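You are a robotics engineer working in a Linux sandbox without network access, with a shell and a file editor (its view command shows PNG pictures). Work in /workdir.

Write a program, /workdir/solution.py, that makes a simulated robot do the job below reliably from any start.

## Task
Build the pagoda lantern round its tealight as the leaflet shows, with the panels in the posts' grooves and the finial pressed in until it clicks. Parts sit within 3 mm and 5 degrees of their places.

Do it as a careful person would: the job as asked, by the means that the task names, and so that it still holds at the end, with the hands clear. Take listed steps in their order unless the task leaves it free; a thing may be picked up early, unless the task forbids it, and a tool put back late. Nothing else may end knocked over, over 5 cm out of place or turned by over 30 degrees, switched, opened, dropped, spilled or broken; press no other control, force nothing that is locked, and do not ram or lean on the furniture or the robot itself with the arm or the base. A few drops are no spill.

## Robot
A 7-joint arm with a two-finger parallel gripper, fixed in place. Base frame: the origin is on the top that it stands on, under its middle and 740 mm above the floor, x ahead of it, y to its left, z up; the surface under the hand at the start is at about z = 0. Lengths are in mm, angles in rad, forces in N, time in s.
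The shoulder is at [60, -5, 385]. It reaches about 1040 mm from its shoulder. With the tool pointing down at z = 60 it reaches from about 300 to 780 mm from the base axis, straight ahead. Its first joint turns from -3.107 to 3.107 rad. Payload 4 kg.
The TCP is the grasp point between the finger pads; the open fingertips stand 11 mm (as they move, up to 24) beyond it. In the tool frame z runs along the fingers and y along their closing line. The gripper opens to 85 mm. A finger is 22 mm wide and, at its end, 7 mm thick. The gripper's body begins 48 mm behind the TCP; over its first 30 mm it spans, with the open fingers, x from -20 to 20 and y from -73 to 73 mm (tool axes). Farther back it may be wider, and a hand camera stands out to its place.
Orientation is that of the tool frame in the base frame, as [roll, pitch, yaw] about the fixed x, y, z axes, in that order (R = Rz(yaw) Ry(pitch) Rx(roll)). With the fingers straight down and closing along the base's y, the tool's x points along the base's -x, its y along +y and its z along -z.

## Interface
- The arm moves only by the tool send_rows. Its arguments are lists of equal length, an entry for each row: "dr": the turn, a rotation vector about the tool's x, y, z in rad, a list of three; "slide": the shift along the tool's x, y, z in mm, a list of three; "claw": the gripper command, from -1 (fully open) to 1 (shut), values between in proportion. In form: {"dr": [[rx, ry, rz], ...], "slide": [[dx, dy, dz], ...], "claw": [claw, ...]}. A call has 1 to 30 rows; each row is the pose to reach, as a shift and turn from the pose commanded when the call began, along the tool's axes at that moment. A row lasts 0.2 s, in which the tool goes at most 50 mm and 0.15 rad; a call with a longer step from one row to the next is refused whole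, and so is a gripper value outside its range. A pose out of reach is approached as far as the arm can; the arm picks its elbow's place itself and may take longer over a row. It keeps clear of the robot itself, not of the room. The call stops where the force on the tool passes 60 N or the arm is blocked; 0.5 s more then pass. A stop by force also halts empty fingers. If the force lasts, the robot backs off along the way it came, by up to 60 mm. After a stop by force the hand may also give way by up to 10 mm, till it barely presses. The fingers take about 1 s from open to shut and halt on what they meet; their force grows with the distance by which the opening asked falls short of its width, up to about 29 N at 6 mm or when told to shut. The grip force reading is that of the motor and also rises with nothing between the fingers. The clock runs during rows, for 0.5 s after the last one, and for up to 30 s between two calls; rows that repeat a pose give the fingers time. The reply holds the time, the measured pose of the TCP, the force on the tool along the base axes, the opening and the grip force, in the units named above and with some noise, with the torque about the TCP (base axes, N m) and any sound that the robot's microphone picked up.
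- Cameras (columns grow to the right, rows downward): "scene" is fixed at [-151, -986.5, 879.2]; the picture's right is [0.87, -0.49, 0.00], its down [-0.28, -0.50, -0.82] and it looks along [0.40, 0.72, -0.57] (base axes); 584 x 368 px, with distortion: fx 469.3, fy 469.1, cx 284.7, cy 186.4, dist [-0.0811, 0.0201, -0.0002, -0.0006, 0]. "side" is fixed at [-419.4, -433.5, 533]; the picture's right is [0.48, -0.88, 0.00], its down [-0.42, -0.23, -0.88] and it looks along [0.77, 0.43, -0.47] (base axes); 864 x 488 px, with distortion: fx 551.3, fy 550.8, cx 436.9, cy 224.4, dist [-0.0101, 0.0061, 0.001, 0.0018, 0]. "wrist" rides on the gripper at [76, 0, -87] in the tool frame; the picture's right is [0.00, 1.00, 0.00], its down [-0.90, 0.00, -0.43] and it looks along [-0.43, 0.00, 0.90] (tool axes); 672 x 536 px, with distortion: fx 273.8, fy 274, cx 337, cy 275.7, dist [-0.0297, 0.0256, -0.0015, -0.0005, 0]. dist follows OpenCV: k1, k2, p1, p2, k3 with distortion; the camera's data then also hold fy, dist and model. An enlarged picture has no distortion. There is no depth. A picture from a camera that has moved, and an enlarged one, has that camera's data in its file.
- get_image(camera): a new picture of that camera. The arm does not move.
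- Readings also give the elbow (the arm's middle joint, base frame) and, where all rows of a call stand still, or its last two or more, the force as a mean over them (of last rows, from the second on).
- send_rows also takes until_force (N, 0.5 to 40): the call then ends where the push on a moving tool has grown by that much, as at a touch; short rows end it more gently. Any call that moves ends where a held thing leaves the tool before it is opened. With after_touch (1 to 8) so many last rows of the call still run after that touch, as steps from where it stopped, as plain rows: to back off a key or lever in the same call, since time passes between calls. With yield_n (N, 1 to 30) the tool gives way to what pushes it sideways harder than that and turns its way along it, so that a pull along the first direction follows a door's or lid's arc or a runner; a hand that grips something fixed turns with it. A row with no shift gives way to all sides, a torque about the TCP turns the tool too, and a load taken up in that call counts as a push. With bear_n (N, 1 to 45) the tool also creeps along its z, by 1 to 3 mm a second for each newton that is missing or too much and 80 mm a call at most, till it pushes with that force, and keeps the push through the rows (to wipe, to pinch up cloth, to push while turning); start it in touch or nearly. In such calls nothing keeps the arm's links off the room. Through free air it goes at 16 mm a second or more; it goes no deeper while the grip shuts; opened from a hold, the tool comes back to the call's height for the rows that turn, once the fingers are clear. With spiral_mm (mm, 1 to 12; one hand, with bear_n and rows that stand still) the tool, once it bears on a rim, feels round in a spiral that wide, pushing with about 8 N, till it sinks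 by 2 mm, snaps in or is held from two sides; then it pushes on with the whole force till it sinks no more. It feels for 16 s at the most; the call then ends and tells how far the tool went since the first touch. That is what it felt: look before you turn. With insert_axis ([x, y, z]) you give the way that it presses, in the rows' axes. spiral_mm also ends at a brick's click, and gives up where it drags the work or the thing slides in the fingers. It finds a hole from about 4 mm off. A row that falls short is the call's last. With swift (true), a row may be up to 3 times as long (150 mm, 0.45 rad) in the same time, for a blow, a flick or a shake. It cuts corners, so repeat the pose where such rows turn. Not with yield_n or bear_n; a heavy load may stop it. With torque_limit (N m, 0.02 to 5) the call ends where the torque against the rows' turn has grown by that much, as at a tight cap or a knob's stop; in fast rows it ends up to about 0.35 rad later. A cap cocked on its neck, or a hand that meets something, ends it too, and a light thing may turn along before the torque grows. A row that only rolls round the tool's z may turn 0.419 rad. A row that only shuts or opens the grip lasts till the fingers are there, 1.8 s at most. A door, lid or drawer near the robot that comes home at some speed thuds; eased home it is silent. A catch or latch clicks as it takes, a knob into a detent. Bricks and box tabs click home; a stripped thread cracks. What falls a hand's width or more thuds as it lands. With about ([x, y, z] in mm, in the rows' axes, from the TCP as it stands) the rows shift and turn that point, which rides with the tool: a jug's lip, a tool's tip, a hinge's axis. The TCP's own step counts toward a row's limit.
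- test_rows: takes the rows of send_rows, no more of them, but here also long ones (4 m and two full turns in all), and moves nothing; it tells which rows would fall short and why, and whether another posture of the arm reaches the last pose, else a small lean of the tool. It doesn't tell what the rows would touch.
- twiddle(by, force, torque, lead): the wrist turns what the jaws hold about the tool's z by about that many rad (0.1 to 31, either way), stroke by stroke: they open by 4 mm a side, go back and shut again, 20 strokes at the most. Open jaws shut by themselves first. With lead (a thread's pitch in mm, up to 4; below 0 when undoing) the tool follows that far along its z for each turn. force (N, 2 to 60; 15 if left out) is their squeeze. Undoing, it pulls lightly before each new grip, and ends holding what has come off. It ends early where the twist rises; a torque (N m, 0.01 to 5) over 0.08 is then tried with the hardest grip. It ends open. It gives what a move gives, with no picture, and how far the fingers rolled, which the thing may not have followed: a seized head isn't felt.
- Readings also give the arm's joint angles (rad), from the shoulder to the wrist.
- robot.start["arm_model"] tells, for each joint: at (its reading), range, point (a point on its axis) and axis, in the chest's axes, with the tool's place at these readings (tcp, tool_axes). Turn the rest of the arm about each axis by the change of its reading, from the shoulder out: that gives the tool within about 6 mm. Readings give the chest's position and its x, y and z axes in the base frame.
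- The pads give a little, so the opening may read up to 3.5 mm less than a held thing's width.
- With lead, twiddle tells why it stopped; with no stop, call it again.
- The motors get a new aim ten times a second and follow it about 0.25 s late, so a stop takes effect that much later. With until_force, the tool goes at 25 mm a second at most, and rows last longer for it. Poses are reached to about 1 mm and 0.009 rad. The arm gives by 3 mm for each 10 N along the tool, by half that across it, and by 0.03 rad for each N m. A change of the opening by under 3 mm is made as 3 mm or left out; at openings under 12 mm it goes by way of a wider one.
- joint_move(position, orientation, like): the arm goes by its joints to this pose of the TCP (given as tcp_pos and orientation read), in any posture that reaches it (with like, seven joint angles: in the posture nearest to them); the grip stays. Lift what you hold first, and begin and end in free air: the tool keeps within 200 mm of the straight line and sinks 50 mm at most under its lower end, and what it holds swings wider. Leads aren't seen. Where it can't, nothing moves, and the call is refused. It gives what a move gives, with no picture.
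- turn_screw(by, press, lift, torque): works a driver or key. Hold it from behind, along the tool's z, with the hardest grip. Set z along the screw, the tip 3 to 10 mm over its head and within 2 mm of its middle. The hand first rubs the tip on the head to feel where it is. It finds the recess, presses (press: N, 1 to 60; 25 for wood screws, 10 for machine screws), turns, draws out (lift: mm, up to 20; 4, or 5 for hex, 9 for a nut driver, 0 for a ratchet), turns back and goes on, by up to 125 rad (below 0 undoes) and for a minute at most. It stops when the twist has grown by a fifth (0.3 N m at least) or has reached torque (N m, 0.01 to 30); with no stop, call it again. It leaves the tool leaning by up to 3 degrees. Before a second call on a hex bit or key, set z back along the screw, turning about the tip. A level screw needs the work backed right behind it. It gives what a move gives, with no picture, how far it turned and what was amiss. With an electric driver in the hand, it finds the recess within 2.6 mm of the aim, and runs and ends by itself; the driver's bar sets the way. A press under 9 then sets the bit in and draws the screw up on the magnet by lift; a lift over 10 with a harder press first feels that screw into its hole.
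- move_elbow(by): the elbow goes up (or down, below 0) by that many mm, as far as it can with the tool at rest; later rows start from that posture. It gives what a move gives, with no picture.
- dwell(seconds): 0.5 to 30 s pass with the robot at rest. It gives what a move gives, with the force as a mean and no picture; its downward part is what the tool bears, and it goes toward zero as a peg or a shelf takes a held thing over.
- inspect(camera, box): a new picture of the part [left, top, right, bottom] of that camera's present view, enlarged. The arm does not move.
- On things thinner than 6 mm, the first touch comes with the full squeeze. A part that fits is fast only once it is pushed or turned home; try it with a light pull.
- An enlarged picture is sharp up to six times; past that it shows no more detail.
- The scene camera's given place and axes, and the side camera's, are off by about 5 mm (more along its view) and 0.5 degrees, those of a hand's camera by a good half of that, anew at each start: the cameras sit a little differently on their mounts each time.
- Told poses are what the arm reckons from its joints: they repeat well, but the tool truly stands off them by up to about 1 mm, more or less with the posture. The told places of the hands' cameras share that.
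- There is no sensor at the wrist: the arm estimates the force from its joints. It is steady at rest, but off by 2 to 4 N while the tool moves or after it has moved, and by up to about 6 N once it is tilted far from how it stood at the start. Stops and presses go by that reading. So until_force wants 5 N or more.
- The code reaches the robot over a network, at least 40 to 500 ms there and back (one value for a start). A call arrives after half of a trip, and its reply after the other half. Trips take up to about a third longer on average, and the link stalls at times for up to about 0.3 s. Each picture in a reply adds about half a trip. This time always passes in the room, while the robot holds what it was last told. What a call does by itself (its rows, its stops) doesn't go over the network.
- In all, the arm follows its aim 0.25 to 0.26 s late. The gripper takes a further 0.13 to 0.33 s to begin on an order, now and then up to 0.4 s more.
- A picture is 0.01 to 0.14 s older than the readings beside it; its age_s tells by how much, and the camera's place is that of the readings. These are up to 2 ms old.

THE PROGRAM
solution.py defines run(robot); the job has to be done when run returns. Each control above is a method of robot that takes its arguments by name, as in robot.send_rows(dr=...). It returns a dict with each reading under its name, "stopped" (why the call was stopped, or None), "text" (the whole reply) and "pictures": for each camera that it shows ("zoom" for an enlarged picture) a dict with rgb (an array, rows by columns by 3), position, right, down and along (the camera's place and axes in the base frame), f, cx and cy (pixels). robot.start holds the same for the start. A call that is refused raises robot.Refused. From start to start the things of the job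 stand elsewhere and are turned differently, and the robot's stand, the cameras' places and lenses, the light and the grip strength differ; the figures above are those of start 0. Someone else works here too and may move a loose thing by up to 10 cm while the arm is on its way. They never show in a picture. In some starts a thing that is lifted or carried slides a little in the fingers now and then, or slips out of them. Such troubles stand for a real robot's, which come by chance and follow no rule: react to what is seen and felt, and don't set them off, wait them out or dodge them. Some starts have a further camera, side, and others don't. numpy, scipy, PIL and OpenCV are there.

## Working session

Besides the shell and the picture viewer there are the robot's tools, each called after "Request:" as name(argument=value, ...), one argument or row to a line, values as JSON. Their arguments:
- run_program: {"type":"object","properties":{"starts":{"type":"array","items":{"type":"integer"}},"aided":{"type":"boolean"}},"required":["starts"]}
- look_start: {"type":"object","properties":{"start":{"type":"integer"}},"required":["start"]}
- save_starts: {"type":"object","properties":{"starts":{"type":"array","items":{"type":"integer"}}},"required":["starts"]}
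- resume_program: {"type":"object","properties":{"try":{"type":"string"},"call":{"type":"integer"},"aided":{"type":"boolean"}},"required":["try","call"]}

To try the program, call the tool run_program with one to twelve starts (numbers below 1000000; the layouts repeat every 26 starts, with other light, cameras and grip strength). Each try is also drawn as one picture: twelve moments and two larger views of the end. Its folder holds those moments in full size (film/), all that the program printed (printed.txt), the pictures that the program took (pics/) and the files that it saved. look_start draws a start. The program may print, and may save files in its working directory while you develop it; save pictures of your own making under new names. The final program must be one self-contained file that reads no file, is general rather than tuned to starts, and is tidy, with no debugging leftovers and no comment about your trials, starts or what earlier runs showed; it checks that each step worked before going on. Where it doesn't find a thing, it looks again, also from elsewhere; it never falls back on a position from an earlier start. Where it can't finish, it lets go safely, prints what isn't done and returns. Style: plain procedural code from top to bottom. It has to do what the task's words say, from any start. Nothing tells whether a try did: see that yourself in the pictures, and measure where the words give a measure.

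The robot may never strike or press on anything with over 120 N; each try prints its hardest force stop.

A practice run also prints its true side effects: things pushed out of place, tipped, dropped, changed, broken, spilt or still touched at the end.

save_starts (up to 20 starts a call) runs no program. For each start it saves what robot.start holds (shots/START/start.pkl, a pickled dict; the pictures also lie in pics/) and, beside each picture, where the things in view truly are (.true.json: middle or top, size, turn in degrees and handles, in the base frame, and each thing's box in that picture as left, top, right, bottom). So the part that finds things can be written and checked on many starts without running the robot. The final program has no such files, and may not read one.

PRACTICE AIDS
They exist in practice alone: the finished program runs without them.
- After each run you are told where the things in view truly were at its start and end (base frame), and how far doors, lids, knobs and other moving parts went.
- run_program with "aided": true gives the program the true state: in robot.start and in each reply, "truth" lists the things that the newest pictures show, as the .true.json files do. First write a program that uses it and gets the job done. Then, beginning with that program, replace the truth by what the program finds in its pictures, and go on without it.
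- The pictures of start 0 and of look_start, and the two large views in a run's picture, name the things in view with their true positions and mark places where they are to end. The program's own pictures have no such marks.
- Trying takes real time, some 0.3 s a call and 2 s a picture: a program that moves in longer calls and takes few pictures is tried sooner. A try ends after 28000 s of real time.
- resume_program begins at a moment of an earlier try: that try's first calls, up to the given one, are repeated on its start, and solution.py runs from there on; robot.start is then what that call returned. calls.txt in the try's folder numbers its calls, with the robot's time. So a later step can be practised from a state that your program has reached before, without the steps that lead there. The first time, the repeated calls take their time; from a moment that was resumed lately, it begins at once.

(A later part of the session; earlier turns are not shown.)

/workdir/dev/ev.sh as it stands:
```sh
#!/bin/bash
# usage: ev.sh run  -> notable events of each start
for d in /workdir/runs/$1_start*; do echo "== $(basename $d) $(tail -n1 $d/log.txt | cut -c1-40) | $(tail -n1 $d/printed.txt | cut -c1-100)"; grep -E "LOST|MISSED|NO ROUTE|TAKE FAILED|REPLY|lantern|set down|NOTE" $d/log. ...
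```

```bash
cd /workdir; wc -l dev/src/*.py; free -m
```

```text
    80 dev/src/10_base.py
   162 dev/src/20_models.py
   299 dev/src/30_vision.py
   105 dev/src/40_room.py
   311 dev/src/50_arm.py
   140 dev/src/55_spot.py
   280 dev/src/60_find.py
   398 dev/src/70_handle.py
   249 dev/src/80_run.py
    91 dev/src/89_log.py
  2115 total
               total        used        free      shared  buff/cache   available
Mem:            3984         310        3744          13         106        3674
Swap:              0           0           0
```

```bash
cd /workdir; dmesg 2>/dev/null | tail -5; cat dev/src/10_base.py dev/src/60_find.py
```

```text
"""Build the pagoda lantern: tealight, posts, panels, large roof, upper storey, small roof, finial.

Lengths are in mm and angles in degrees unless a name says otherwise. A pose is a 4 x 4 matrix in
the base frame. A part's own frame has its origin in the middle of its foot and z upward.
"""
from collections import namedtuple
from itertools import product

import cv2
import numpy as np
from scipy import ndimage, optimize
from scipy.spatial.transform import Rotation

S = {}


# ---------------------------------------------------------------- poses

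def pose(x=0.0, y=0.0, z=0.0, yaw=0.0, pitch=0.0, roll=0.0):
    T = np.eye(4)
    T[:3, :3] = Rotation.from_euler('xyz', [roll, pitch, yaw], degrees=True).as_matrix()
    T[:3, 3] = x, y, z
    return T


def twist(d):
    """The pose of a shift d[:3] and a rotation vector d[3:] in rad."""
    T = np.eye(4)
    T[:3, :3] = Rotation.from_rotvec(d[3:]).as_matrix()
    T[:3, 3] = d[:3]
    return T


def untwist(T):
    return np.r_[T[:3, 3], Rotation.from_matrix(T[:3, :3]).as_rotvec()]


def inv(T):
    return np.linalg.inv(T)


def apply(T, points):
    return np.asarray(points, float) @ T[:3, :3].T + T[:3, 3]


def shifted(T, d):
    T = T.copy()
    T[:3, 3] += d
    return T


def raised(T, dz):
    return shifted(T, (0, 0, dz))


def heading(v):
    return float(np.degrees(np.arctan2(v[1], v[0])))


def wrap(angle, period=360.0):
    return (angle + period / 2) % period - period / 2


def norm(v):
    return np.linalg.norm(v, axis=-1)


def tilt(T):
    return float(np.degrees(np.arccos(np.clip(T[2, 2], -1, 1))))


def turn_between(a, b):
    """The rotation vector that takes one unit vector to another."""
    axis = np.cross(a, b)
    return axis / (norm(axis) + 1e-12) * np.arctan2(norm(axis), a @ b)


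def hand_pose(point, yaw, lean):
    """Fingers down, the camera's side toward yaw; a positive lean lowers the camera's side."""
    return pose(*point, yaw, lean, 180)


# ---------------------------------------------------------------- looking

FINEST = 6.0  # pixels to a millimetre
LOOK_ALIKES = {'post': [pose(yaw=30), pose(yaw=60)], 'tealight': [pose(z=17, roll=180)], 'finial': [pose(z=2 * FINIAL_BALL, roll=180)],
               'upper storey': [pose(z=25) @ turn @ pose(z=-25) for turn in (pose(roll=90), pose(pitch=90))]}


def snap(points=None):
    """A picture from the hand, enlarged to these points if any are given."""
    if points is not None:
        height, width = S['lens']['rgb'].shape[:2]
        view = dict(S['lens'], hand=S['hand'])
        uv = np.clip(project(view, points), 0, (width, height))
        least = max(0.2, view['f'] / norm(points.mean(axis=0) - eye(view)[:3, 3]) / FINEST)
        half = np.array([width, height]) * np.clip(((np.ptp(uv, axis=0) + 16) / (width, height)).max(), least, 1) / 2
        centre = np.clip((uv.min(axis=0) + uv.max(axis=0)) / 2, half, (width, height) - half)
        if half[0] < 0.45 * width:
            box = np.rint(np.r_[centre - half, centre + half]).astype(int).tolist()
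            return picture(S['robot'].inspect(camera='wrist', box=box)['pictures']['zoom'], True)
    return picture(S['robot'].get_image(camera='wrist')['pictures']['wrist'], True)


def outline(name, T, margin=0.0):
    return apply(T, corners(hull(name) + (0, 0, 0, margin, margin, 0))).reshape(-1, 3)


def aimed(point, distance, yaw, lean):
    """The pose of the hand at which its camera looks at the point from that distance."""
    T = hand_pose((0, 0, 0), yaw, lean)
    camera = T @ S['mount']
    return shifted(T, point - camera[:3, 3] - distance * camera[:3, 2])


def clear_ones(hands, least):
    hands = np.array(hands)
    hands = hands[slack(hands) > 0]
    return hands[clearance(hands, *load_balls()) > least] if len(hands) else hands


def first_clear(hands, least=15.0):
    """Go to the first of these poses that is in reach and clear. False if there is none."""
    return any(travel(T) for T in clear_ones(hands, least)[:4])


def look_down_on(point, distance, spin=0.0):
    """Bring the hand's camera over a point, or as nearly over it as the room allows."""
    bearing = heading(point - SHOULDER)
    views = [(abs(lean + 25) + 0.15 * more + 0.1 * abs(turn), aimed(point, distance + more, bearing + spin + turn, lean))
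             for lean in (-25, -15, -35, -5, -45, 5, 15, -55, 25) for more in (0, 60, 120, 190) for turn in (0, 50, -50, 100, -100, 150, -150)]
    return first_clear([T for _, T in sorted(views, key=lambda view: view[0])], 18)


def slimmed(pic):
    """The picture without what was worked out from it."""
    return dict({key: pic[key] for key in ('f', 'centre', 'told', 'hand', 'gap')}, rgb=np.uint8(pic['rgb']))


def wide_picture():
    """A picture of all that the hand's camera sees, which also goes into the map."""
    pic = snap()
    S['wide'] = S['wide'][-15:] + [slimmed(pic)]
    map_walls([pic])
    carve([pic])
    return pic


def survey():
    """Wide pictures of the table from high above it, first facing the stand and then facing outward."""
    pics, here = [], polar(S['hand'])
    side, inward = np.copysign(1, here[0]), np.copysign(150, here[5])
    stations = [(50, 340, inward), (-50, 340, inward), (-75, 470, 0), (0, 470, 0), (75, 470, 0),
                (50, 600, 0), (20, 600, 0), (-20, 600, 0), (-50, 600, 0)]
    for bearing, radius, spin in stations:
        tilts = apply(pose(yaw=spin), -22 * Y)[:2]
        for _ in range(2):
            hands = from_polar(np.array([(side * bearing * share, radius - pull, 380, *tilts, spin) for share in (1, 0.8, 0.6, 0.4)
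                                         for pull in (0, -40, -80, 50, 100, 150) if 300 < radius - pull < 620]))
            hands = clear_ones(hands, 25)[:1]
            if not len(hands) or (pics and norm(hands[0, :3, 3] - S['hand'][:3, 3]) < 60) or not travel(hands[0]):
                break
            pics.append(wide_picture())
            log('survey', polar(S['hand']).round())
    return pics


def upright(T):
    """The level frame under that pose, turned like it."""
    axis = T[:3, 1] if abs(T[2, 1]) < 0.7 else np.cross(Z, T[:3, 0])
    return pose(*T[:3, 3], heading(axis) - 90)


def middle(thing):
    points = outline(thing['name'], thing['pose'])
    return (points.min(axis=0) + points.max(axis=0)) / 2


def in_rack(thing):
    standing = tilt(thing['pose']) < 8 and abs(thing['pose'][2, 3] - RACK_FLOOR) < 4
    return thing['name'] in ('post', 'panel') and standing and not thing.get('built')


def rack_round(thing):
    return upright(thing['pose']), np.array([block(*((27, 27) if thing['name'] == 'post' else (56, 42)), -RACK_FLOOR, RACK_TOP - RACK_FLOOR)])


def in_the_way(thing, skip=()):
    """The other things, as they may hide this one."""
    if S['held'] is not None:
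        S['held']['pose'] = S['hand'] @ S['grip']
    others = [(other['pose'], MODELS[other['name']]['solids']) for other in S['things']
              if not any(other is left for left in (thing, *skip)) and norm(other['pose'][:2, 3] - thing['pose'][:2, 3]) < 260]
    return others + ([rack_round(thing)] if in_rack(thing) and thing is not S['held'] else [])


def measure(thing, pic, shift, turn, turns=(0,), skip=()):
    """Fit a thing that rests on something level. Gives its pose and the share of its edges found."""
    name, frame = thing['name'], upright(thing['pose'])
    frame[:2, 3] = middle(thing)[:2]
    calibrated = S['mount'] is not S['told mount']
    rock = 0.6 if in_rack(thing) or tilt(thing['pose']) > 3 or not calibrated else 0.15
    spread = (shift, shift, 0.5 if calibrated else 6, rock, rock, turn if MODELS[name]['turns'] or tilt(thing['pose']) > 20 else 0.01)
    fits = [fit([pic], name, frame @ pose(yaw=a) @ inv(frame) @ thing['pose'], frame @ pose(yaw=a), spread, in_the_way(thing, skip))
            for a in turns]
    return max(fits, key=lambda found: found[1])[:2]


def well_seen(thing):
    """Whether the hand's camera, where it is, has a steep and free view of the thing."""
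    view, points = dict(S['lens'], hand=S['hand'], gap=S['gap']), outline(thing['name'], thing['pose'], 10)
    ray = eye(view)[:3, 3] - middle(thing)
    return norm(ray) < 480 and ray[2] > 0.85 * norm(ray) and in_sight(view, points).all()


def examine(name, T):
    """Check a guess in an enlarged picture. Gives the thing, or None if it is something else."""
    thing = dict(name=name, pose=T)
    if not well_seen(thing):
        if not look_down_on(middle(thing), 330):
            return None
        wide_picture()
    pic = snap(outline(name, T, 14))
    turns = {'post': (0, 30, 60), 'holder': (0, 22, 45, 67), 'finial': (0, 180)}.get(name, (0,))
    more = {'finial': range(0, 360, 30), 'panel': (0, 20, -20), 'tealight': (0,)}.get(name, (0, 22, 45, 67))
    for shift, turns in ((4, turns), (7, more)):
        thing['pose'] = measure(dict(thing, pose=T), pic, shift, 9, turns)[0]
        thing['pose'], thing['share'] = measure(thing, pic, 1.2, 2.5)
        if thing['share'] > 0.6 or name == 'holder':
            break
    log('examine', name, desc(T)[[0, 1, 5]], '->', desc(thing['pose']), thing['share'])
    return thing if thing['share'] > (0.55 if name == 'holder' else 0.6) else None


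def find(name, count, pics, near=None, radius=0.0):
    """Look for that many more parts of a kind, going by these wide pictures. Gives how many are still missing."""
    for _, T in guesses(pics, name, count + 4, near, radius):
        thing = examine(name, T) if count else None
        if thing and all(norm(middle(thing) - middle(other)) > (90 if other.get('built') else 14) for other in S['things']):
            S['things'].append(thing)
            S['racks'] += [rack_round(thing)] * in_rack(thing)
            count -= 1
    return count


def look_from(point, distance, spin, lean, earlier):
    """Aim the hand's camera at a point with about that spin and lean, but not as from the earlier poses."""
    bearing = heading(point - SHOULDER)
    options = [(abs(more) + 0.3 * abs(turn) + 0.3 * farther, aimed(point, distance + farther, bearing + spin + turn, lean + more))
               for farther in (0, 40, 90, 150) for more in (0, 12, -12, 24, 36) for turn in (0, 30, -30, 60, -60)]
    return first_clear([T for _, T in sorted(options, key=lambda option: option[0])
                        if all(norm(untwist(inv(T) @ other)[3:]) > 0.35 for other in earlier)], 18)


def calibrate(plinth):
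    """Find where the hand's camera truly sits, from pictures of the plinth taken from several sides."""
    top, views = raised(plinth['pose'], PLINTH_TOP), []
    for spin, lean in ((0, -25), (110, -25), (110, 10), (0, 15), (-110, 10), (-110, -25)):
        if look_from(top[:3, 3], 190, spin, lean, [view[0] for view in views]):
            pic = snap(outline('plinth', plinth['pose'], 10))
            T = fit([pic], 'plinth', plinth['pose'], top, (5, 5, 4, 0.5, 0.5, 1.5), in_the_way(plinth))[0]
            T, share, information = fit([pic], 'plinth', T, T @ pose(z=PLINTH_TOP), (20, 20, 20, 5, 5, 5), in_the_way(plinth), False)
            log('calibration view', desc(T), share)
            if share < 0.4:
                return False
            noise = 0.2 * inv(information) + np.diag(np.r_[[0.2] * 3, np.radians([0.04] * 3)] ** 2)
            views.append((pic['hand'], inv(eye(pic)) @ T @ pose(z=PLINTH_TOP), np.linalg.cholesky(inv(noise)).T))
    if len(views) < 3:
        return False
    top = upright(top)
    top[2, 3] = PLINTH_TOP
    spread = np.r_[3, 3, 5, np.radians([0.4] * 3), 50, 50, 0.6, np.radians([0.15, 0.15, 20])]

    def misfit(x):
        mount, there = S['told mount'] @ twist(x[:6]), top @ twist(x[6:])
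        return np.concatenate([root @ untwist(inv(hand @ mount @ seen) @ there) for hand, seen, root in views] + [x / spread])

    x = optimize.least_squares(misfit, np.zeros(12), x_scale=spread, loss='soft_l1', f_scale=2).x
    S['mount'], plinth['pose'] = S['told mount'] @ twist(x[:6]), top @ twist(x[6:]) @ pose(z=-PLINTH_TOP)
    log('mount', x[:3], np.degrees(x[3:6]), 'plinth', desc(plinth['pose']), 'misfit', np.abs(misfit(x)).max())
    return True


def loose(name):
    return [thing for thing in S['things'] if thing['name'] == name and not thing.get('built') and thing is not S['held']]


def built(name):
    return [thing for thing in S['things'] if thing['name'] == name and thing.get('built')]


def forget(things):
    S['things'] = [thing for thing in S['things'] if not any(thing is other for other in things)]


def crooked_guesses(point):
    """The poses in which a panel may stand in one of the empty slots near a point."""
    slots = [T for T, boxes in S['racks'] if boxes[0, 3] > PANEL_WIDTH / 2 and norm(T[:2, 3] - point[:2]) < 260
             and all(norm((T - panel['pose'])[:2, 3]) > 25 for panel in loose('panel'))]
    return [T @ pose(z=56, pitch=a) @ pose(z=-PANEL_HEIGHT / 2) for T in slots[:4] for a in (0, 18, -18, 42, -42, 66, -66, 90)]


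def find_fallen(name, pics, point):
    """The best match for a part in any pose round a point, in pictures from several sides."""
    centre, best, best_share = pose(*outline(name, np.eye(4)).mean(axis=0)), pose(*point), 0.0
    tries = [(T @ other, (2.5, 2.5, 2.5, 5, 5, 8)) for T in fallen_guesses(pics, name, point, 260, 4.0)
             for other in [pose()] + LOOK_ALIKES.get(name, [])]
    tries += [(T, (9, 1, 7, 1.5, 6, 1)) for T in crooked_guesses(point) if name == 'panel']
    for T, first_spread in tries:
        others = in_the_way(dict(name=name, pose=T))
        for spread in (first_spread, (1, 1, 1, 2, 2, 3)):
            T, share, _ = fit(pics, name, T, T @ centre, spread, others)
        log('fallen', name, desc(T), share)
        if share > best_share and outline(name, T)[:, 2].min() > -5:
            best, best_share = T, share
    best = end_for_end(name, best) if name in LENGTH and tilt(best) > 90 else best
    thing = dict(name=name, pose=best @ pose(yaw=0 if MODELS[name]['turns'] else heading(best[2, :2])), share=best_share)
    log('FOUND', name, desc(best), tilt(best), best_share, middle(thing), 'true', true_of(thing))
    return thing


def find_round(name, count, point, second_look=False):
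    """Look for that many parts round a point, standing or fallen; a doubtful match gets a second look
    from close by. Gives how many are still missing."""
    pics, known = [], len(S['things'])
    for spin, lean in ((0, 5), (115, 5), (0, -35), (-115, 5)):
        if look_from(point * (1, 1, 0), 290, spin, lean, [pic['hand'] for pic in pics]):
            pics.append(wide_picture())
    if len(pics) < 2:
        return count
    keep_scene(name, pics, point)  # dev
    count = find(name, count, pics, point, 260)
    for thing in S['things'][known:]:
        share = fit(pics, name, thing['pose'], thing['pose'], (1, 1, 1, 0.5, 0.5, 1), in_the_way(thing), False)[1]
        log('confirm', name, desc(thing['pose']), share)
        if max(share, thing['share']) < 0.8 if in_rack(thing) else share < 0.62:
            forget([thing])
            count += 1
    while count:
        thing = find_fallen(name, pics, point)
        if thing['share'] < (0.66 if second_look else 0.76):
            break
        S['things'].append(thing)
        count -= 1
    carve(pics)
    return find_round(name, count, middle(thing), True) if count and thing['share'] > 0.55 and not second_look else count


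def find_again(name, near):
    """Look for the parts of a kind whose places are not known, first round that point. False if none is at hand."""
    missing = KIT[name] - len(built(name)) - len(loose(name))
    set_gap(85)
    if near is not None:
        missing = find_round(name, missing, near)
    if missing:
        pics = survey()
        missing = find(name, missing, pics)
        for T in fallen_guesses(pics, name, SHOULDER, 850, 7.0)[:3] if missing else ():
            missing = missing and find_round(name, missing, middle(dict(name=name, pose=T)), True)
    return bool(loose(name))
```

```bash
cd /workdir; cat dev/src/80_run.py; W=150 dev/ev.sh 045 | head -70
```

```text
# ---------------------------------------------------------------- the job
# A step: the part, what it goes on, its poses there, how deep it goes in, and how far back, outward
# and up from its way in it is held so that the hand's camera sees both clearly.

POSTS = [pose(yaw=90 * k) @ pose(SOCKET_AT, SOCKET_AT, SOCKET_FLOOR) for k in range(4)]
PANELS = [pose(yaw=90 * k) @ pose(0, SOCKET_AT, PLINTH_TOP) for k in range(4)]
POST_TOP = SOCKET_FLOOR + POST_LENGTH
STEPS = ([('tealight', 'plinth', [pose(z=RECESS_FLOOR)], PLINTH_TOP - RECESS_FLOOR, (0, 0, 22))]
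         + [('post', 'plinth', POSTS, PLINTH_TOP - SOCKET_FLOOR, (20, 0, 16))] * 4
         + [('panel', 'plinth', PANELS, POST_TOP - PLINTH_TOP, (15, 36, 30))] * 4
         + [('large roof', 'plinth', [pose(z=POST_TOP - 7)], 7, (70, 0, 25)),
            ('upper storey', 'large roof', [pose(z=45)], 9, (10, 0, 22)),
            ('small roof', 'upper storey', [pose(z=43)], 7, (55, 0, 20)),
            ('finial', 'small roof', [pose(z=35)], 10, (0, 0, 16))])


def begin(robot):
    S.clear()
    S.update(robot=robot, claw=-1.0, held=None, clicked=False, things=[], racks=[], wide=[], margin=MARGIN,
             filled=np.ones(MAP_CELLS, bool), table=np.zeros(MAP_CELLS[:2], bool), model=robot.start['arm_model'])
    S['filled'][box_distance(grid_points(CELL, 80), np.eye(4), STAND) < 50] = False
    note(dict(robot.start, **{'joint angles': S['model']['at']}))
    shots = robot.start['pictures']
    S['mount'] = S['told mount'] = inv(S['hand']) @ camera_pose(shots['wrist'])
    S['lens'] = picture(shots['wrist'], True)
    S['fixed'] = [picture(shots[name], False) for name in shots if name != 'wrist']
    for pic in S['fixed']:
        pic['wood'] = wood_colour(pic)
    map_walls(S['fixed'])
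    carve(S['fixed'])
    draw_in()
    S['wood'] = wood_colour(snap())


def find_kit():
    """Find the plinth, set the hand's camera right by it, and find the parts. False if there is no plinth."""
    pics = survey()
    find('plinth', 1, pics)
    for _ in range(4):
        plinth = loose('plinth')
        if plinth and calibrate(plinth[0]):
            plinth[0]['built'] = True
            break
        forget(plinth)
        find_again('plinth', plinth[0]['pose'][:3, 3] if plinth else None)
    else:
        return False
    for name, count in KIT.items():
        if name != 'plinth':
            find(name, count, pics)
    carve(S['fixed'] + S['wide'])
    make_room(built('plinth')[0])
    return True


def look_round(thing):
    """Map what stands near a thing, the wooden holder included."""
    if look_down_on(middle(thing), 300):
        pic = wide_picture()
        if not loose('holder'):
            find('holder', 1, [pic], middle(thing), 150)


def free_spots(thing):
    """Points on bare table with room for a thing, the nearest first."""
    size = norm(np.ptp(outline(thing['name'], np.eye(4)), axis=0)[:2 if 'roof' in thing['name'] else 3]) / 2
    ground = grid_points(40).reshape(-1, 3)
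    ground = ground[(np.abs(norm(ground - SHOULDER * (1, 1, 0)) - 440) < 140) & (ground[:, 0] > 100)]
    rings = [ground + (r * np.cos(a), r * np.sin(a), 18) for r in (0, size / 2 + 15, size + 30) for a in np.arange(8) * np.pi / 4]
    ground = ground[room_at(np.array(rings), np.zeros(len(ground)), (thing,)).min(axis=0) > 12]
    return ground[np.argsort(norm(ground - middle(thing)))]


def rests_at(spot, rests):
    """The poses in which a part lies on that spot in one of these ways."""
    return [pose(*spot, yaw) @ rest for rest in rests for yaw in range(0, 360, 30)]


def alike(name, poses):
    """Those poses and the ones that look the same."""
    poses = poses + [end_for_end(name, T) for T in poses if name in LENGTH]
    return [T @ variant for T in poses for variant in variants(name)]


def set_down(T):
    """Put the held part on the table at that pose. False if it has not come to rest there."""
    thing, out = S['held'], inv(S['grip'])
    if travel(raised(T, 30) @ out) and holding():
        see_held(snap(outline(thing['name'], S['hand'] @ S['grip'], 8)))
        out = inv(S['grip'])
        follow([raised(T, h) @ out for h in np.r_[25:5:-5, 5:-8:-1]], until_force=6)
        height = (S['hand'] @ S['grip'])[2, 3] - T[2, 3]
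        log('set down', height)
        if holding() and height < 10:
            let_go()
            thing['pose'] = T
            return True
        go(raised(S['aim'], 25), 5)
    return False


def shift(thing, goals, rise):
    """Move a thing that can't be brought to its goal as it lies to a spot from which it can.
    Gives 'shifted', 'stuck' if there is no way, or what went wrong."""
    name, holds, way = thing['name'], holds_on(thing, True), None
    forget([thing])
    for spot, rest in product(free_spots(thing)[:60:4] if holds else (), LIES[name]):
        there = [dict(name=name, pose=T) for T in rests_at(spot, [rest])]
        onward = sorted(filter(None, (plan(other, holds_on(other), goals, rise) for other in there)), key=lambda way: way.cost)
        onward = alike(name, [way.thing['pose'] for way in onward if way.cost < onward[0].cost + 25][:8])
        way = plan(thing, holds, onward, 30) if onward else None
        if way:
            break
    S['things'].append(thing)
    outcome = take(way) if way else 'stuck'
    if outcome == 'held':
        outcome = 'shifted' if set_down(onward[way.goal]) else 'lost'
    return outcome


def put_back(thing):
    """Set the held part down on a free spot, as it rests best or else as it is held."""
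    held = S['hand'] @ S['grip']
    points = outline(thing['name'], held)
    as_held = shifted(held, -np.r_[points.mean(axis=0)[:2], points[:, 2].min()])
    for rests, spot in product((LIES[thing['name']], [as_held]), free_spots(thing)[:40:4]):
        poses = alike(thing['name'], rests_at(spot, rests))
        cost = place_trouble(poses, S['grip'][None], thing, S['pinch'], 30)[0]
        if not holding() or (cost.min() < np.inf and set_down(poses[cost.argmin()])):
            break


def build(name, base_name, places, depth, view):
    """Take one part of a kind, a fallen one first, and put it in one of the places that are still empty."""
    base = built(base_name)[0]
    places = [local for local in places if all(norm((base['pose'] @ local - other['pose'])[:3, 3]) > 15 for other in built(name))]
    options = [local @ variant for local in places for variant in variants(name)]
    thing, looked, outcomes, rise = None, False, [], depth + view[2]
    while len(outcomes) < 8 and outcomes.count('stuck') < 2 and (loose(name) or find_again(name, None)):
        if name in ('tealight', 'finial') and not looked:
            looked = True
            look_round(loose(name)[0])
        goals = [base['pose'] @ option for option in options]
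        parts = [part for part in loose(name) if part is thing] or loose(name)
        ways = filter(None, (plan(part, holds_on(part), goals, rise) for part in parts))
        way = min(ways, key=lambda way: way.cost + 100 * in_rack(way.thing), default=None)
        if not way and not looked:
            looked = True
            look_round(parts[0])
            look_round(base)
            continue
        thing = way.thing if way else parts[0]
        outcome = take(way) if way else shift(thing, goals, rise)
        if outcome == 'held':
            outcome = put(base, options[way.goal], depth, view)
        if outcome == 'placed':
            thing['built'], S['margin'] = True, MARGIN
            return True
        S['margin'] = SLIM_MARGIN
        if holding():
            put_back(thing)
            if holding():
                return False
            find_lantern()
            outcome = 'lost'
        outcomes.append(outcome)
        if outcome in ('lost', 'moved', 'stuck'):
            forget([thing] if outcome == 'lost' else loose(name))
            find_again(name, middle(thing))
    return False


def site_trouble(T):
    """How awkward the worst of the lantern's lower parts is to place with the plinth at T."""
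    worst = 0
    for name, _, places, depth, view in STEPS[1], STEPS[5], STEPS[9]:
        _, grips, cost = grasps(name, np.eye(4), PINCH[name])
        cost = cost[:, None] + place_trouble([T @ local for local in places], grips, dict(name=name), PINCH[name], depth + view[2])
        worst = max(worst, cost.min(axis=0).max())
    return worst


def fingertip_poses(point, leans):
    """Poses of the shut hand that have its lowest corner level with the point and its tips round it."""
    bearing = heading(point - SHOULDER)
    return np.array([hand_pose(point + 11 * np.sin(np.radians(abs(lean))) * Z, bearing + spin, lean) @ pose(z=-fingertip(0))
                     for lean in leans for spin in (0, 30, -30, 60, -60, 90, -90, 120, -120, 150, -150)])


def make_room(plinth):
    """Where the robot's stand leaves no room to build, slide the plinth a little, by a fingertip in its recess."""
    everything, S['things'] = S['things'], [thing for thing in S['things'] if thing is not plinth]
    rim = apply(plinth['pose'], [(x, y, 20) for x in (-68, 0, 68) for y in (-68, 0, 68)])
    now, best = site_trouble(plinth['pose']), None
    for distance in (40, 80, 120):
        moves = [pose(yaw=a)[:3, 0] * distance for a in range(0, 360, 20)] if now > 45 and not best else ()
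        moves = [d for d in moves if room_at(np.vstack([rim + d / 2, rim + d]), np.zeros(18)).min() > 12]
        best = min(filter(lambda p: p[0] < min(now - 20, 80), ((site_trouble(shifted(plinth['pose'], d)), d) for d in moves)),
                   key=lambda p: p[0], default=best)
    S['things'] = everything
    log('site', now, best)
    if best:
        d = best[1] * (1 + 10 / norm(best[1]))
        hands = fingertip_poses(apply(plinth['pose'], (RECESS_FLOOR + 1.5) * Z), (0, 12, -12, 22, -22, 30, -30))
        cost = sum(trouble(pose(*end) @ hands, plinth, Pinch(Z, 0, 0, 0), 30) for end in (0 * d, d))
        set_gap(0)
        if cost.min() < np.inf and travel(raised(hands[cost.argmin()], 25)):
            go(hands[cost.argmin()], 4, until_force=7)
            log('in recess', S['hand'][:3, 3] - hands[cost.argmin()][:3, 3], S['reply']['wrist_force'])
            go(shifted(S['aim'], d), 4, until_force=28)
            log('slid', S['hand'][:3, 3] - hands[cost.argmin()][:3, 3], S['reply']['wrist_force'])
            go(raised(S['aim'], 30), 6)
            plinth['pose'] = shifted(plinth['pose'], best[1])
        set_gap(85)
        find_lantern()


def withdraw():
    """Lower whatever is still held till it rests and let it go; then take the hand up and away."""
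    if holding():
        foot = outline(S['held']['name'], S['hand'] @ S['grip'])[:, 2].min()
        go(raised(S['aim'], -foot - 3), 4, until_force=6)
        let_go()
    bearing = polar(S['hand'])[0]
    first_clear(from_polar(np.array([(bearing * share, 400, 440, 0, 0, 0) for share in (1, 0.5, 0)])))


def finish(steps):
    """Carry out the steps in their order. Gives what is left undone."""
    for done, step in enumerate(steps):
        checkpoint(len([t for t in S['things'] if t.get('built')]))  # dev
        if not build(*step):
            return 'not in place: ' + ', '.join(left[0] for left in steps[done:])
    checkpoint(len([t for t in S['things'] if t.get('built')]))  # dev
    return None if press_home(built('finial')[0]) else 'the finial was not heard to click'


def run(robot):
    robot = Counted(robot)  # dev
    begin(robot)
    try:
        undone = finish(STEPS) if find_kit() else 'the plinth was not found, so nothing is built'
    except (robot.Refused, ArithmeticError, LookupError, ValueError) as error:
        undone = f'the lantern is unfinished, as the work broke off with {error!r}'
    withdraw()
    report()  # dev
    print('Not done: ' + undone if undone else 'The lantern is built and the finial clicked.')
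== 045_start78 [338 824 63] END rss 421 | The lantern is built and the finial clicked.
== 045_start79 [390 950 65] END rss 389 | The lantern is built and the finial clicked.
[353 862 62] set down 0.01
== 045_start80 [393 981 68] END rss 404 | The lantern is built and the finial clicked.
[140 346 36] MISSED post 16.03 feeling
[197 491 42] MISSED post 15.68 feeling
[272 677 54] MISSED panel 103.81 feeling
== 045_start81 [359 834 67] END rss 417 | The lantern is built and the finial clicked.
== 045_start82 [347 845 60] END rss 407 | The lantern is built and the finial clicked.
== 045_start83 [480 1327 96] END rss 389 | The lantern is built and the finial clicked.
[234 645 57] MISSED panel 99.94 feeling
[252 690 60] REPLY send_rows stopped in row 10: the held thing left the tool; the commanded pose is now the measured one {}
[252 693 60] LOST panel [ 672.2 -226.6 135.9 -179.89 -0.11 -44.87] true None
[275 752 65] REPLY send_rows stopped in row 10: the held thing left the tool; the commanded pose is now the measured one {}
[275 754 65] LOST panel [ 673.4 -224.2 135.7 178.54 -0.26 -44.87] true None
[341 935 76] MISSED large roof 2.75 
[376 1041 83] set down 0.57
[382 1055 85] lantern [395.92 26.12 116.38 -0.05 -0.02 115.77] 0.99
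== 045_start84 [369 839 68] END rss 424 | The lantern is built and the finial clicked.
[322 727 61] set down 2.08
== 045_start85 [376 903 66] END rss 432 | The lantern is built and the finial clicked.
== 045_start86 [362 834 60] END rss 414 | The lantern is built and the finial clicked.
== 045_start87 [354 815 62] END rss 390 | The lantern is built and the finial clicked.
== 045_start88 [366 938 70] END rss 387 | The lantern is built and the finial clicked.
== 045_start89 [118 259 30] examine finial [ 222.6   17 | 
```

Request:
run_program(
  starts=[89,90,91,92,93,94,95],
)

```text
start 89: the program ran to its end; ended at 1145 s after 506 calls; force stops 0; side effects: none; picture: runs/046_start89/film.png
truly, at the start (base frame, mm): lantern plinth middle [39.0, 294.0, 12.0], turned 49.0 degrees; battery tealight middle [258.0, 230.0, 17.0], turned 2.0 degrees; grooved post middle [245.0, 601.0, 66.0], turned -90.0 degrees; fretwork panel middle [85.0, 586.0, 57.0], turned -90.0 degrees; grooved post middle [245.0, 547.0, 66.0], turned -90.0 degrees; fretwork panel middle [85.0, 474.0, 57.0], turned -90.0 degrees; grooved post middle [245.0, 493.0, 66.0], turned -90.0 degrees; fretwork panel middle [165.0, 586.0, 57.0], turned -90.0 degrees; grooved post middle [245.0, 439.0, 66.0], turned -90.0 degrees; fretwork panel middle [165.0, 474.0, 57.0], turned -90.0 degrees; large roof middle [408.0, 87.0, 27.0], turned -93.0 degrees; upper storey middle [159.0, 107.0, 25.0], turned -177.0 degrees; small roof middle [65.0, -270.0, 23.0], turned -112.0 degrees; brass finial middle [243.0, 186.0, 10.0], turned 142.0 degrees
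truly, at the end (base frame, mm): lantern plinth middle [33.0, 330.0, 12.0], turned 49.0 degrees; battery tealight middle [34.0, 330.0, 35.0], turned 56.0 degrees; grooved post middle [29.0, 392.0, 66.0], turned -41.0 degrees; fretwork panel middle [1.0, 359.0, 73.0], turned -131.0 degrees; grooved post middle [95.0, 335.0, 66.0], turned -40.0 degrees; fretwork panel middle [62.0, 363.0, 73.0], turned -41.0 degrees; grooved post middle [-29.0, 325.0, 66.0], turned -132.0 degrees; fretwork panel middle [4.0, 297.0, 73.0], turned -41.0 degrees; grooved post middle [38.0, 268.0, 66.0], turned -41.0 degrees; fretwork panel middle [67.0, 301.0, 73.0], turned -131.0 degrees; large roof middle [33.0, 330.0, 144.0], turned -40.0 degrees; upper storey middle [32.0, 330.0, 187.0], turned -130.0 degrees; small roof middle [32.0, 329.0, 228.0], turned 50.0 degrees; brass finial middle [32.0, 329.0, 264.0], turned 20.0 degrees; leaflet middle [490.0, 423.0, 133.0], turned -92.0 degrees
The lantern is built and the finial clicked.

start 90: the program ran to its end; ended at 837 s after 358 calls; force stops 0; side effects: none; picture: runs/046_start90/film.png
truly, at the start (base frame, mm): lantern plinth middle [416.0, 178.0, 12.0], turned -15.0 degrees; battery tealight middle [542.0, -58.0, 17.0], turned -145.0 degrees; grooved post middle [345.0, 551.0, 66.0], turned -90.0 degrees; fretwork panel middle [185.0, 536.0, 57.0], turned -90.0 degrees; grooved post middle [345.0, 497.0, 66.0], turned -90.0 degrees; fretwork panel middle [185.0, 424.0, 57.0], turned -90.0 degrees; grooved post middle [345.0, 443.0, 66.0], turned -90.0 degrees; fretwork panel middle [265.0, 536.0, 57.0], turned -90.0 degrees; grooved post middle [345.0, 389.0, 66.0], turned -90.0 degrees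; fretwork panel middle [265.0, 424.0, 57.0], turned -90.0 degrees; large roof middle [209.0, -107.0, 27.0], turned -98.0 degrees; upper storey middle [141.0, 154.0, 25.0], turned -84.0 degrees; small roof middle [136.0, -285.0, 23.0], turned 115.0 degrees; brass finial middle [423.0, -237.0, 10.0], turned -25.0 degrees
truly, at the end (base frame, mm): lantern plinth middle [416.0, 178.0, 12.0], turned -15.0 degrees; battery tealight middle [416.0, 178.0, 35.0], turned -115.0 degrees; grooved post middle [470.0, 210.0, 66.0], turned 165.0 degrees; fretwork panel middle [427.0, 221.0, 73.0], turned 165.0 degrees; grooved post middle [447.0, 125.0, 66.0], turned 165.0 degrees; fretwork panel middle [458.0, 167.0, 73.0], turned -105.0 degrees; grooved post middle [385.0, 232.0, 66.0], turned -105.0 degrees; fretwork panel middle [404.0, 136.0, 73.0], turned 165.0 degrees; grooved post middle [362.0, 148.0, 66.0], turned 76.0 degrees; fretwork panel middle [373.0, 190.0, 73.0], turned -105.0 degrees; large roof middle [415.0, 178.0, 144.0], turned -105.0 degrees; upper storey middle [415.0, 178.0, 187.0], turned -105.0 degrees; small roof middle [415.0, 178.0, 228.0], turned 164.0 degrees; brass finial middle [415.0, 178.0, 264.0], turned -75.0 degrees
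The lantern is built and the finial clicked.

start 91: the program ran to its end; ended at 1072 s after 452 calls; force stops 0; side effects: none; picture: runs/046_start91/film.png
truly, at the start (base frame, mm): lantern plinth middle [466.0, 44.0, 12.0], turned 54.0 degrees; battery tealight middle [507.0, -180.0, 17.0], turned -105.0 degrees; grooved post middle [704.0, 216.0, 66.0], turned -135.0 degrees; fretwork panel middle [581.0, 319.0, 57.0], turned -135.0 degrees; grooved post middle [666.0, 178.0, 66.0], turned -135.0 degrees; fretwork panel middle [501.0, 240.0, 57.0], turned -135.0 degrees; grooved post middle [628.0, 140.0, 66.0], turned -135.0 degrees; fretwork panel middle [637.0, 262.0, 57.0], turned -135.0 degrees; grooved post middle [590.0, 102.0, 66.0], turned -135.0 degrees; fretwork panel middle [558.0, 183.0, 57.0], turned -135.0 degrees; large roof middle [280.0, -105.0, 27.0], turned 132.0 degrees; upper storey middle [82.0, -401.0, 25.0], turned -32.0 degrees; small roof middle [-4.0, -288.0, 23.0], turned -173.0 degrees; brass finial middle [319.0, -271.0, 10.0], turned -152.0 degrees
truly, at the end (base frame, mm): lantern plinth middle [466.0, 44.0, 12.0], turned 54.0 degrees; battery tealight middle [466.0, 45.0, 35.0], turned -72.0 degrees; grooved post middle [457.0, 106.0, 66.0], turned 144.0 degrees; fretwork panel middle [492.0, 79.0, 73.0], turned 144.0 degrees; grooved post middle [405.0, 34.0, 66.0], turned 54.0 degrees; fretwork panel middle [440.0, 9.0, 73.0], turned 144.0 degrees; grooved post middle [476.0, -17.0, 66.0], turned 54.0 degrees; fretwork panel middle [502.0, 18.0, 73.0], turned -126.0 degrees; grooved post middle [528.0, 54.0, 66.0], turned 144.0 degrees; fretwork panel middle [430.0, 70.0, 73.0], turned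 -126.0 degrees; large roof middle [467.0, 44.0, 144.0], turned 144.0 degrees; upper storey middle [467.0, 44.0, 187.0], turned -36.0 degrees; small roof middle [467.0, 44.0, 228.0], turned 144.0 degrees; brass finial middle [467.0, 44.0, 264.0], turned -165.0 degrees
The lantern is built and the finial clicked.

start 92: the program ran to its end; ended at 866 s after 376 calls; force stops 0; side effects: none; picture: runs/046_start92/film.png
truly, at the start (base frame, mm): lantern plinth middle [159.0, 333.0, 12.0], turned -4.0 degrees; battery tealight middle [225.0, -45.0, 17.0], turned -158.0 degrees; grooved post middle [345.0, 651.0, 66.0], turned -90.0 degrees; fretwork panel middle [185.0, 636.0, 57.0], turned -90.0 degrees; grooved post middle [345.0, 597.0, 66.0], turned -90.0 degrees; fretwork panel middle [185.0, 524.0, 57.0], turned -90.0 degrees; grooved post middle [345.0, 543.0, 66.0], turned -90.0 degrees; fretwork panel middle [265.0, 636.0, 57.0], turned -90.0 degrees; grooved post middle [345.0, 489.0, 66.0], turned -90.0 degrees; fretwork panel middle [265.0, 524.0, 57.0], turned -90.0 degrees; large roof middle [513.0, 175.0, 27.0], turned 168.0 degrees; upper storey middle [558.0, 33.0, 25.0], turned 79.0 degrees; small roof middle [195.0, -232.0, 23.0], turned -75.0 degrees; brass finial middle [327.0, -271.0, 10.0], turned -125.0 degrees
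truly, at the end (base frame, mm): lantern plinth middle [159.0, 333.0, 12.0], turned -4.0 degrees; battery tealight middle [159.0, 333.0, 35.0], turned 18.0 degrees; grooved post middle [112.0, 292.0, 66.0], turned 175.0 degrees; fretwork panel middle [163.0, 377.0, 73.0], turned 176.0 degrees; grooved post middle [206.0, 373.0, 66.0], turned -94.0 degrees; fretwork panel middle [115.0, 336.0, 73.0], turned -94.0 degrees; grooved post middle [118.0, 380.0, 66.0], turned -94.0 degrees; fretwork panel middle [156.0, 288.0, 73.0], turned 176.0 degrees; grooved post middle [200.0, 286.0, 66.0], turned -94.0 degrees; fretwork panel middle [204.0, 329.0, 73.0], turned -94.0 degrees; large roof middle [159.0, 333.0, 144.0], turned -94.0 degrees; upper storey middle [158.0, 334.0, 187.0], turned 176.0 degrees; small roof middle [158.0, 334.0, 228.0], turned 175.0 degrees; brass finial middle [158.0, 334.0, 264.0], turned -17.0 degrees
The lantern is built and the finial clicked.

start 93: the program ran to its end; ended at 1027 s after 439 calls; force stops 0; side effects: none; picture: runs/046_start93/film.png
truly, at the start (base frame, mm): lantern plinth middle [356.0, 182.0, 12.0], turned -46.0 degrees; battery tealight middle [137.0, 176.0, 17.0], turned -94.0 degrees; grooved post middle [345.0, 551.0, 66.0], turned -90.0 degrees; fretwork panel middle [185.0, 536.0, 57.0], turned -90.0 degrees; grooved post middle [345.0, 497.0, 66.0], turned -90.0 degrees; fretwork panel middle [185.0, 424.0, 57.0], turned -90.0 degrees; grooved post middle [345.0, 443.0, 66.0], turned -90.0 degrees; fretwork panel middle [265.0, 536.0, 57.0], turned -90.0 degrees; grooved post middle [345.0, 389.0, 66.0], turned -90.0 degrees; fretwork panel middle [265.0, 424.0, 57.0], turned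 -90.0 degrees; large roof middle [223.0, -125.0, 27.0], turned -89.0 degrees; upper storey middle [211.0, 18.0, 25.0], turned -43.0 degrees; small roof middle [159.0, -329.0, 23.0], turned -114.0 degrees; brass finial middle [334.0, -286.0, 10.0], turned 112.0 degrees
truly, at the end (base frame, mm): lantern plinth middle [358.0, 178.0, 12.0], turned -43.0 degrees; battery tealight middle [358.0, 178.0, 35.0], turned 43.0 degrees; grooved post middle [356.0, 240.0, 66.0], turned -133.0 degrees; fretwork panel middle [388.0, 210.0, 73.0], turned 137.0 degrees; grooved post middle [420.0, 181.0, 66.0], turned -133.0 degrees; fretwork panel middle [326.0, 208.0, 73.0], turned -133.0 degrees; grooved post middle [360.0, 116.0, 66.0], turned -133.0 degrees; fretwork panel middle [328.0, 145.0, 73.0], turned -43.0 degrees; grooved post middle [296.0, 176.0, 66.0], turned -133.0 degrees; fretwork panel middle [390.0, 148.0, 73.0], turned -133.0 degrees; large roof middle [358.0, 178.0, 144.0], turned -43.0 degrees; small roof middle [358.0, 178.0, 228.0], turned 46.0 degrees; brass finial middle [358.0, 178.0, 264.0], turned 151.0 degrees
The lantern is built and the finial clicked.

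start 94: the program ran to its end; ended at 1104 s after 470 calls; force stops 0; side effects: none; picture: runs/046_start94/film.png
truly, at the start (base frame, mm): lantern plinth middle [238.0, 196.0, 12.0], turned -155.0 degrees; battery tealight middle [290.0, -141.0, 17.0], turned 40.0 degrees; grooved post middle [669.0, 252.0, 66.0], turned -135.0 degrees; fretwork panel middle [545.0, 354.0, 57.0], turned -135.0 degrees; grooved post middle [631.0, 214.0, 66.0], turned -135.0 degrees; fretwork panel middle [466.0, 275.0, 57.0], turned -135.0 degrees; grooved post middle [593.0, 175.0, 66.0], turned -135.0 degrees; fretwork panel middle [602.0, 298.0, 57.0], turned -135.0 degrees; grooved post middle [554.0, 137.0, 66.0], turned -135.0 degrees; fretwork panel middle [523.0, 218.0, 57.0], turned -135.0 degrees; large roof middle [443.0, 35.0, 27.0], turned 154.0 degrees; upper storey middle [148.0, -156.0, 25.0], turned -17.0 degrees; small roof middle [-2.0, -280.0, 23.0], turned -161.0 degrees; brass finial middle [265.0, -270.0, 10.0], turned -135.0 degrees; leaflet middle [822.0, 40.0, 133.0], turned -127.0 degrees
truly, at the end (base frame, mm): lantern plinth middle [238.0, 196.0, 12.0], turned -155.0 degrees; battery tealight middle [238.0, 195.0, 35.0], turned 109.0 degrees; grooved post middle [216.0, 138.0, 66.0], turned 114.0 degrees; fretwork panel middle [219.0, 236.0, 73.0], turned -156.0 degrees; grooved post middle [179.0, 217.0, 66.0], turned 115.0 degrees; fretwork panel middle [278.0, 214.0, 73.0], turned -66.0 degrees; grooved post middle [260.0, 254.0, 66.0], turned -155.0 degrees; fretwork panel middle [197.0, 178.0, 73.0], turned -65.0 degrees; grooved post middle [296.0, 174.0, 66.0], turned -156.0 degrees; fretwork panel middle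 [256.0, 156.0, 73.0], turned -156.0 degrees; large roof middle [238.0, 196.0, 144.0], turned -156.0 degrees; upper storey middle [238.0, 196.0, 187.0], turned 24.0 degrees; small roof middle [238.0, 196.0, 228.0], turned -66.0 degrees; brass finial middle [238.0, 196.0, 264.0], turned 173.0 degrees
The lantern is built and the finial clicked.

start 95: the program ran to its end; ended at 954 s after 409 calls; force stops 0; side effects: none; picture: runs/046_start95/film.png
truly, at the start (base frame, mm): lantern plinth middle [209.0, 244.0, 12.0], turned 55.0 degrees; battery tealight middle [314.0, 91.0, 17.0], turned -43.0 degrees; grooved post middle [345.0, 551.0, 66.0], turned -90.0 degrees; fretwork panel middle [185.0, 536.0, 57.0], turned -90.0 degrees; grooved post middle [345.0, 497.0, 66.0], turned -90.0 degrees; fretwork panel middle [185.0, 424.0, 57.0], turned -90.0 degrees; grooved post middle [345.0, 443.0, 66.0], turned -90.0 degrees; fretwork panel middle [265.0, 536.0, 57.0], turned -90.0 degrees; grooved post middle [345.0, 389.0, 66.0], turned -90.0 degrees; fretwork panel middle [265.0, 424.0, 57.0], turned -90.0 degrees; large roof middle [510.0, 77.0, 27.0], turned 129.0 degrees; upper storey middle [404.0, -284.0, 25.0], turned 137.0 degrees; small roof middle [179.0, -204.0, 23.0], turned -109.0 degrees; brass finial middle [156.0, 62.0, 10.0], turned -45.0 degrees; leaflet middle [527.0, 565.0, 133.0], turned -90.0 degrees
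truly, at the end (base frame, mm): lantern plinth middle [209.0, 244.0, 12.0], turned 55.0 degrees; battery tealight middle [209.0, 244.0, 35.0], turned -9.0 degrees; grooved post middle [220.0, 183.0, 66.0], turned -124.0 degrees; fretwork panel middle [245.0, 219.0, 73.0], turned -125.0 degrees; grooved post middle [148.0, 233.0, 66.0], turned -35.0 degrees; fretwork panel middle [173.0, 270.0, 73.0], turned -125.0 degrees; grooved post middle [270.0, 255.0, 66.0], turned -124.0 degrees; fretwork panel middle [234.0, 280.0, 73.0], turned -35.0 degrees; grooved post middle [198.0, 305.0, 66.0], turned -124.0 degrees; fretwork panel middle [183.0, 208.0, 73.0], turned -35.0 degrees; large roof middle [210.0, 244.0, 144.0], turned 146.0 degrees; upper storey middle [210.0, 244.0, 187.0], turned -124.0 degrees; small roof middle [210.0, 245.0, 228.0], turned 56.0 degrees; brass finial middle [210.0, 245.0, 264.0], turned -19.0 degrees
The lantern is built and the finial clicked.
```

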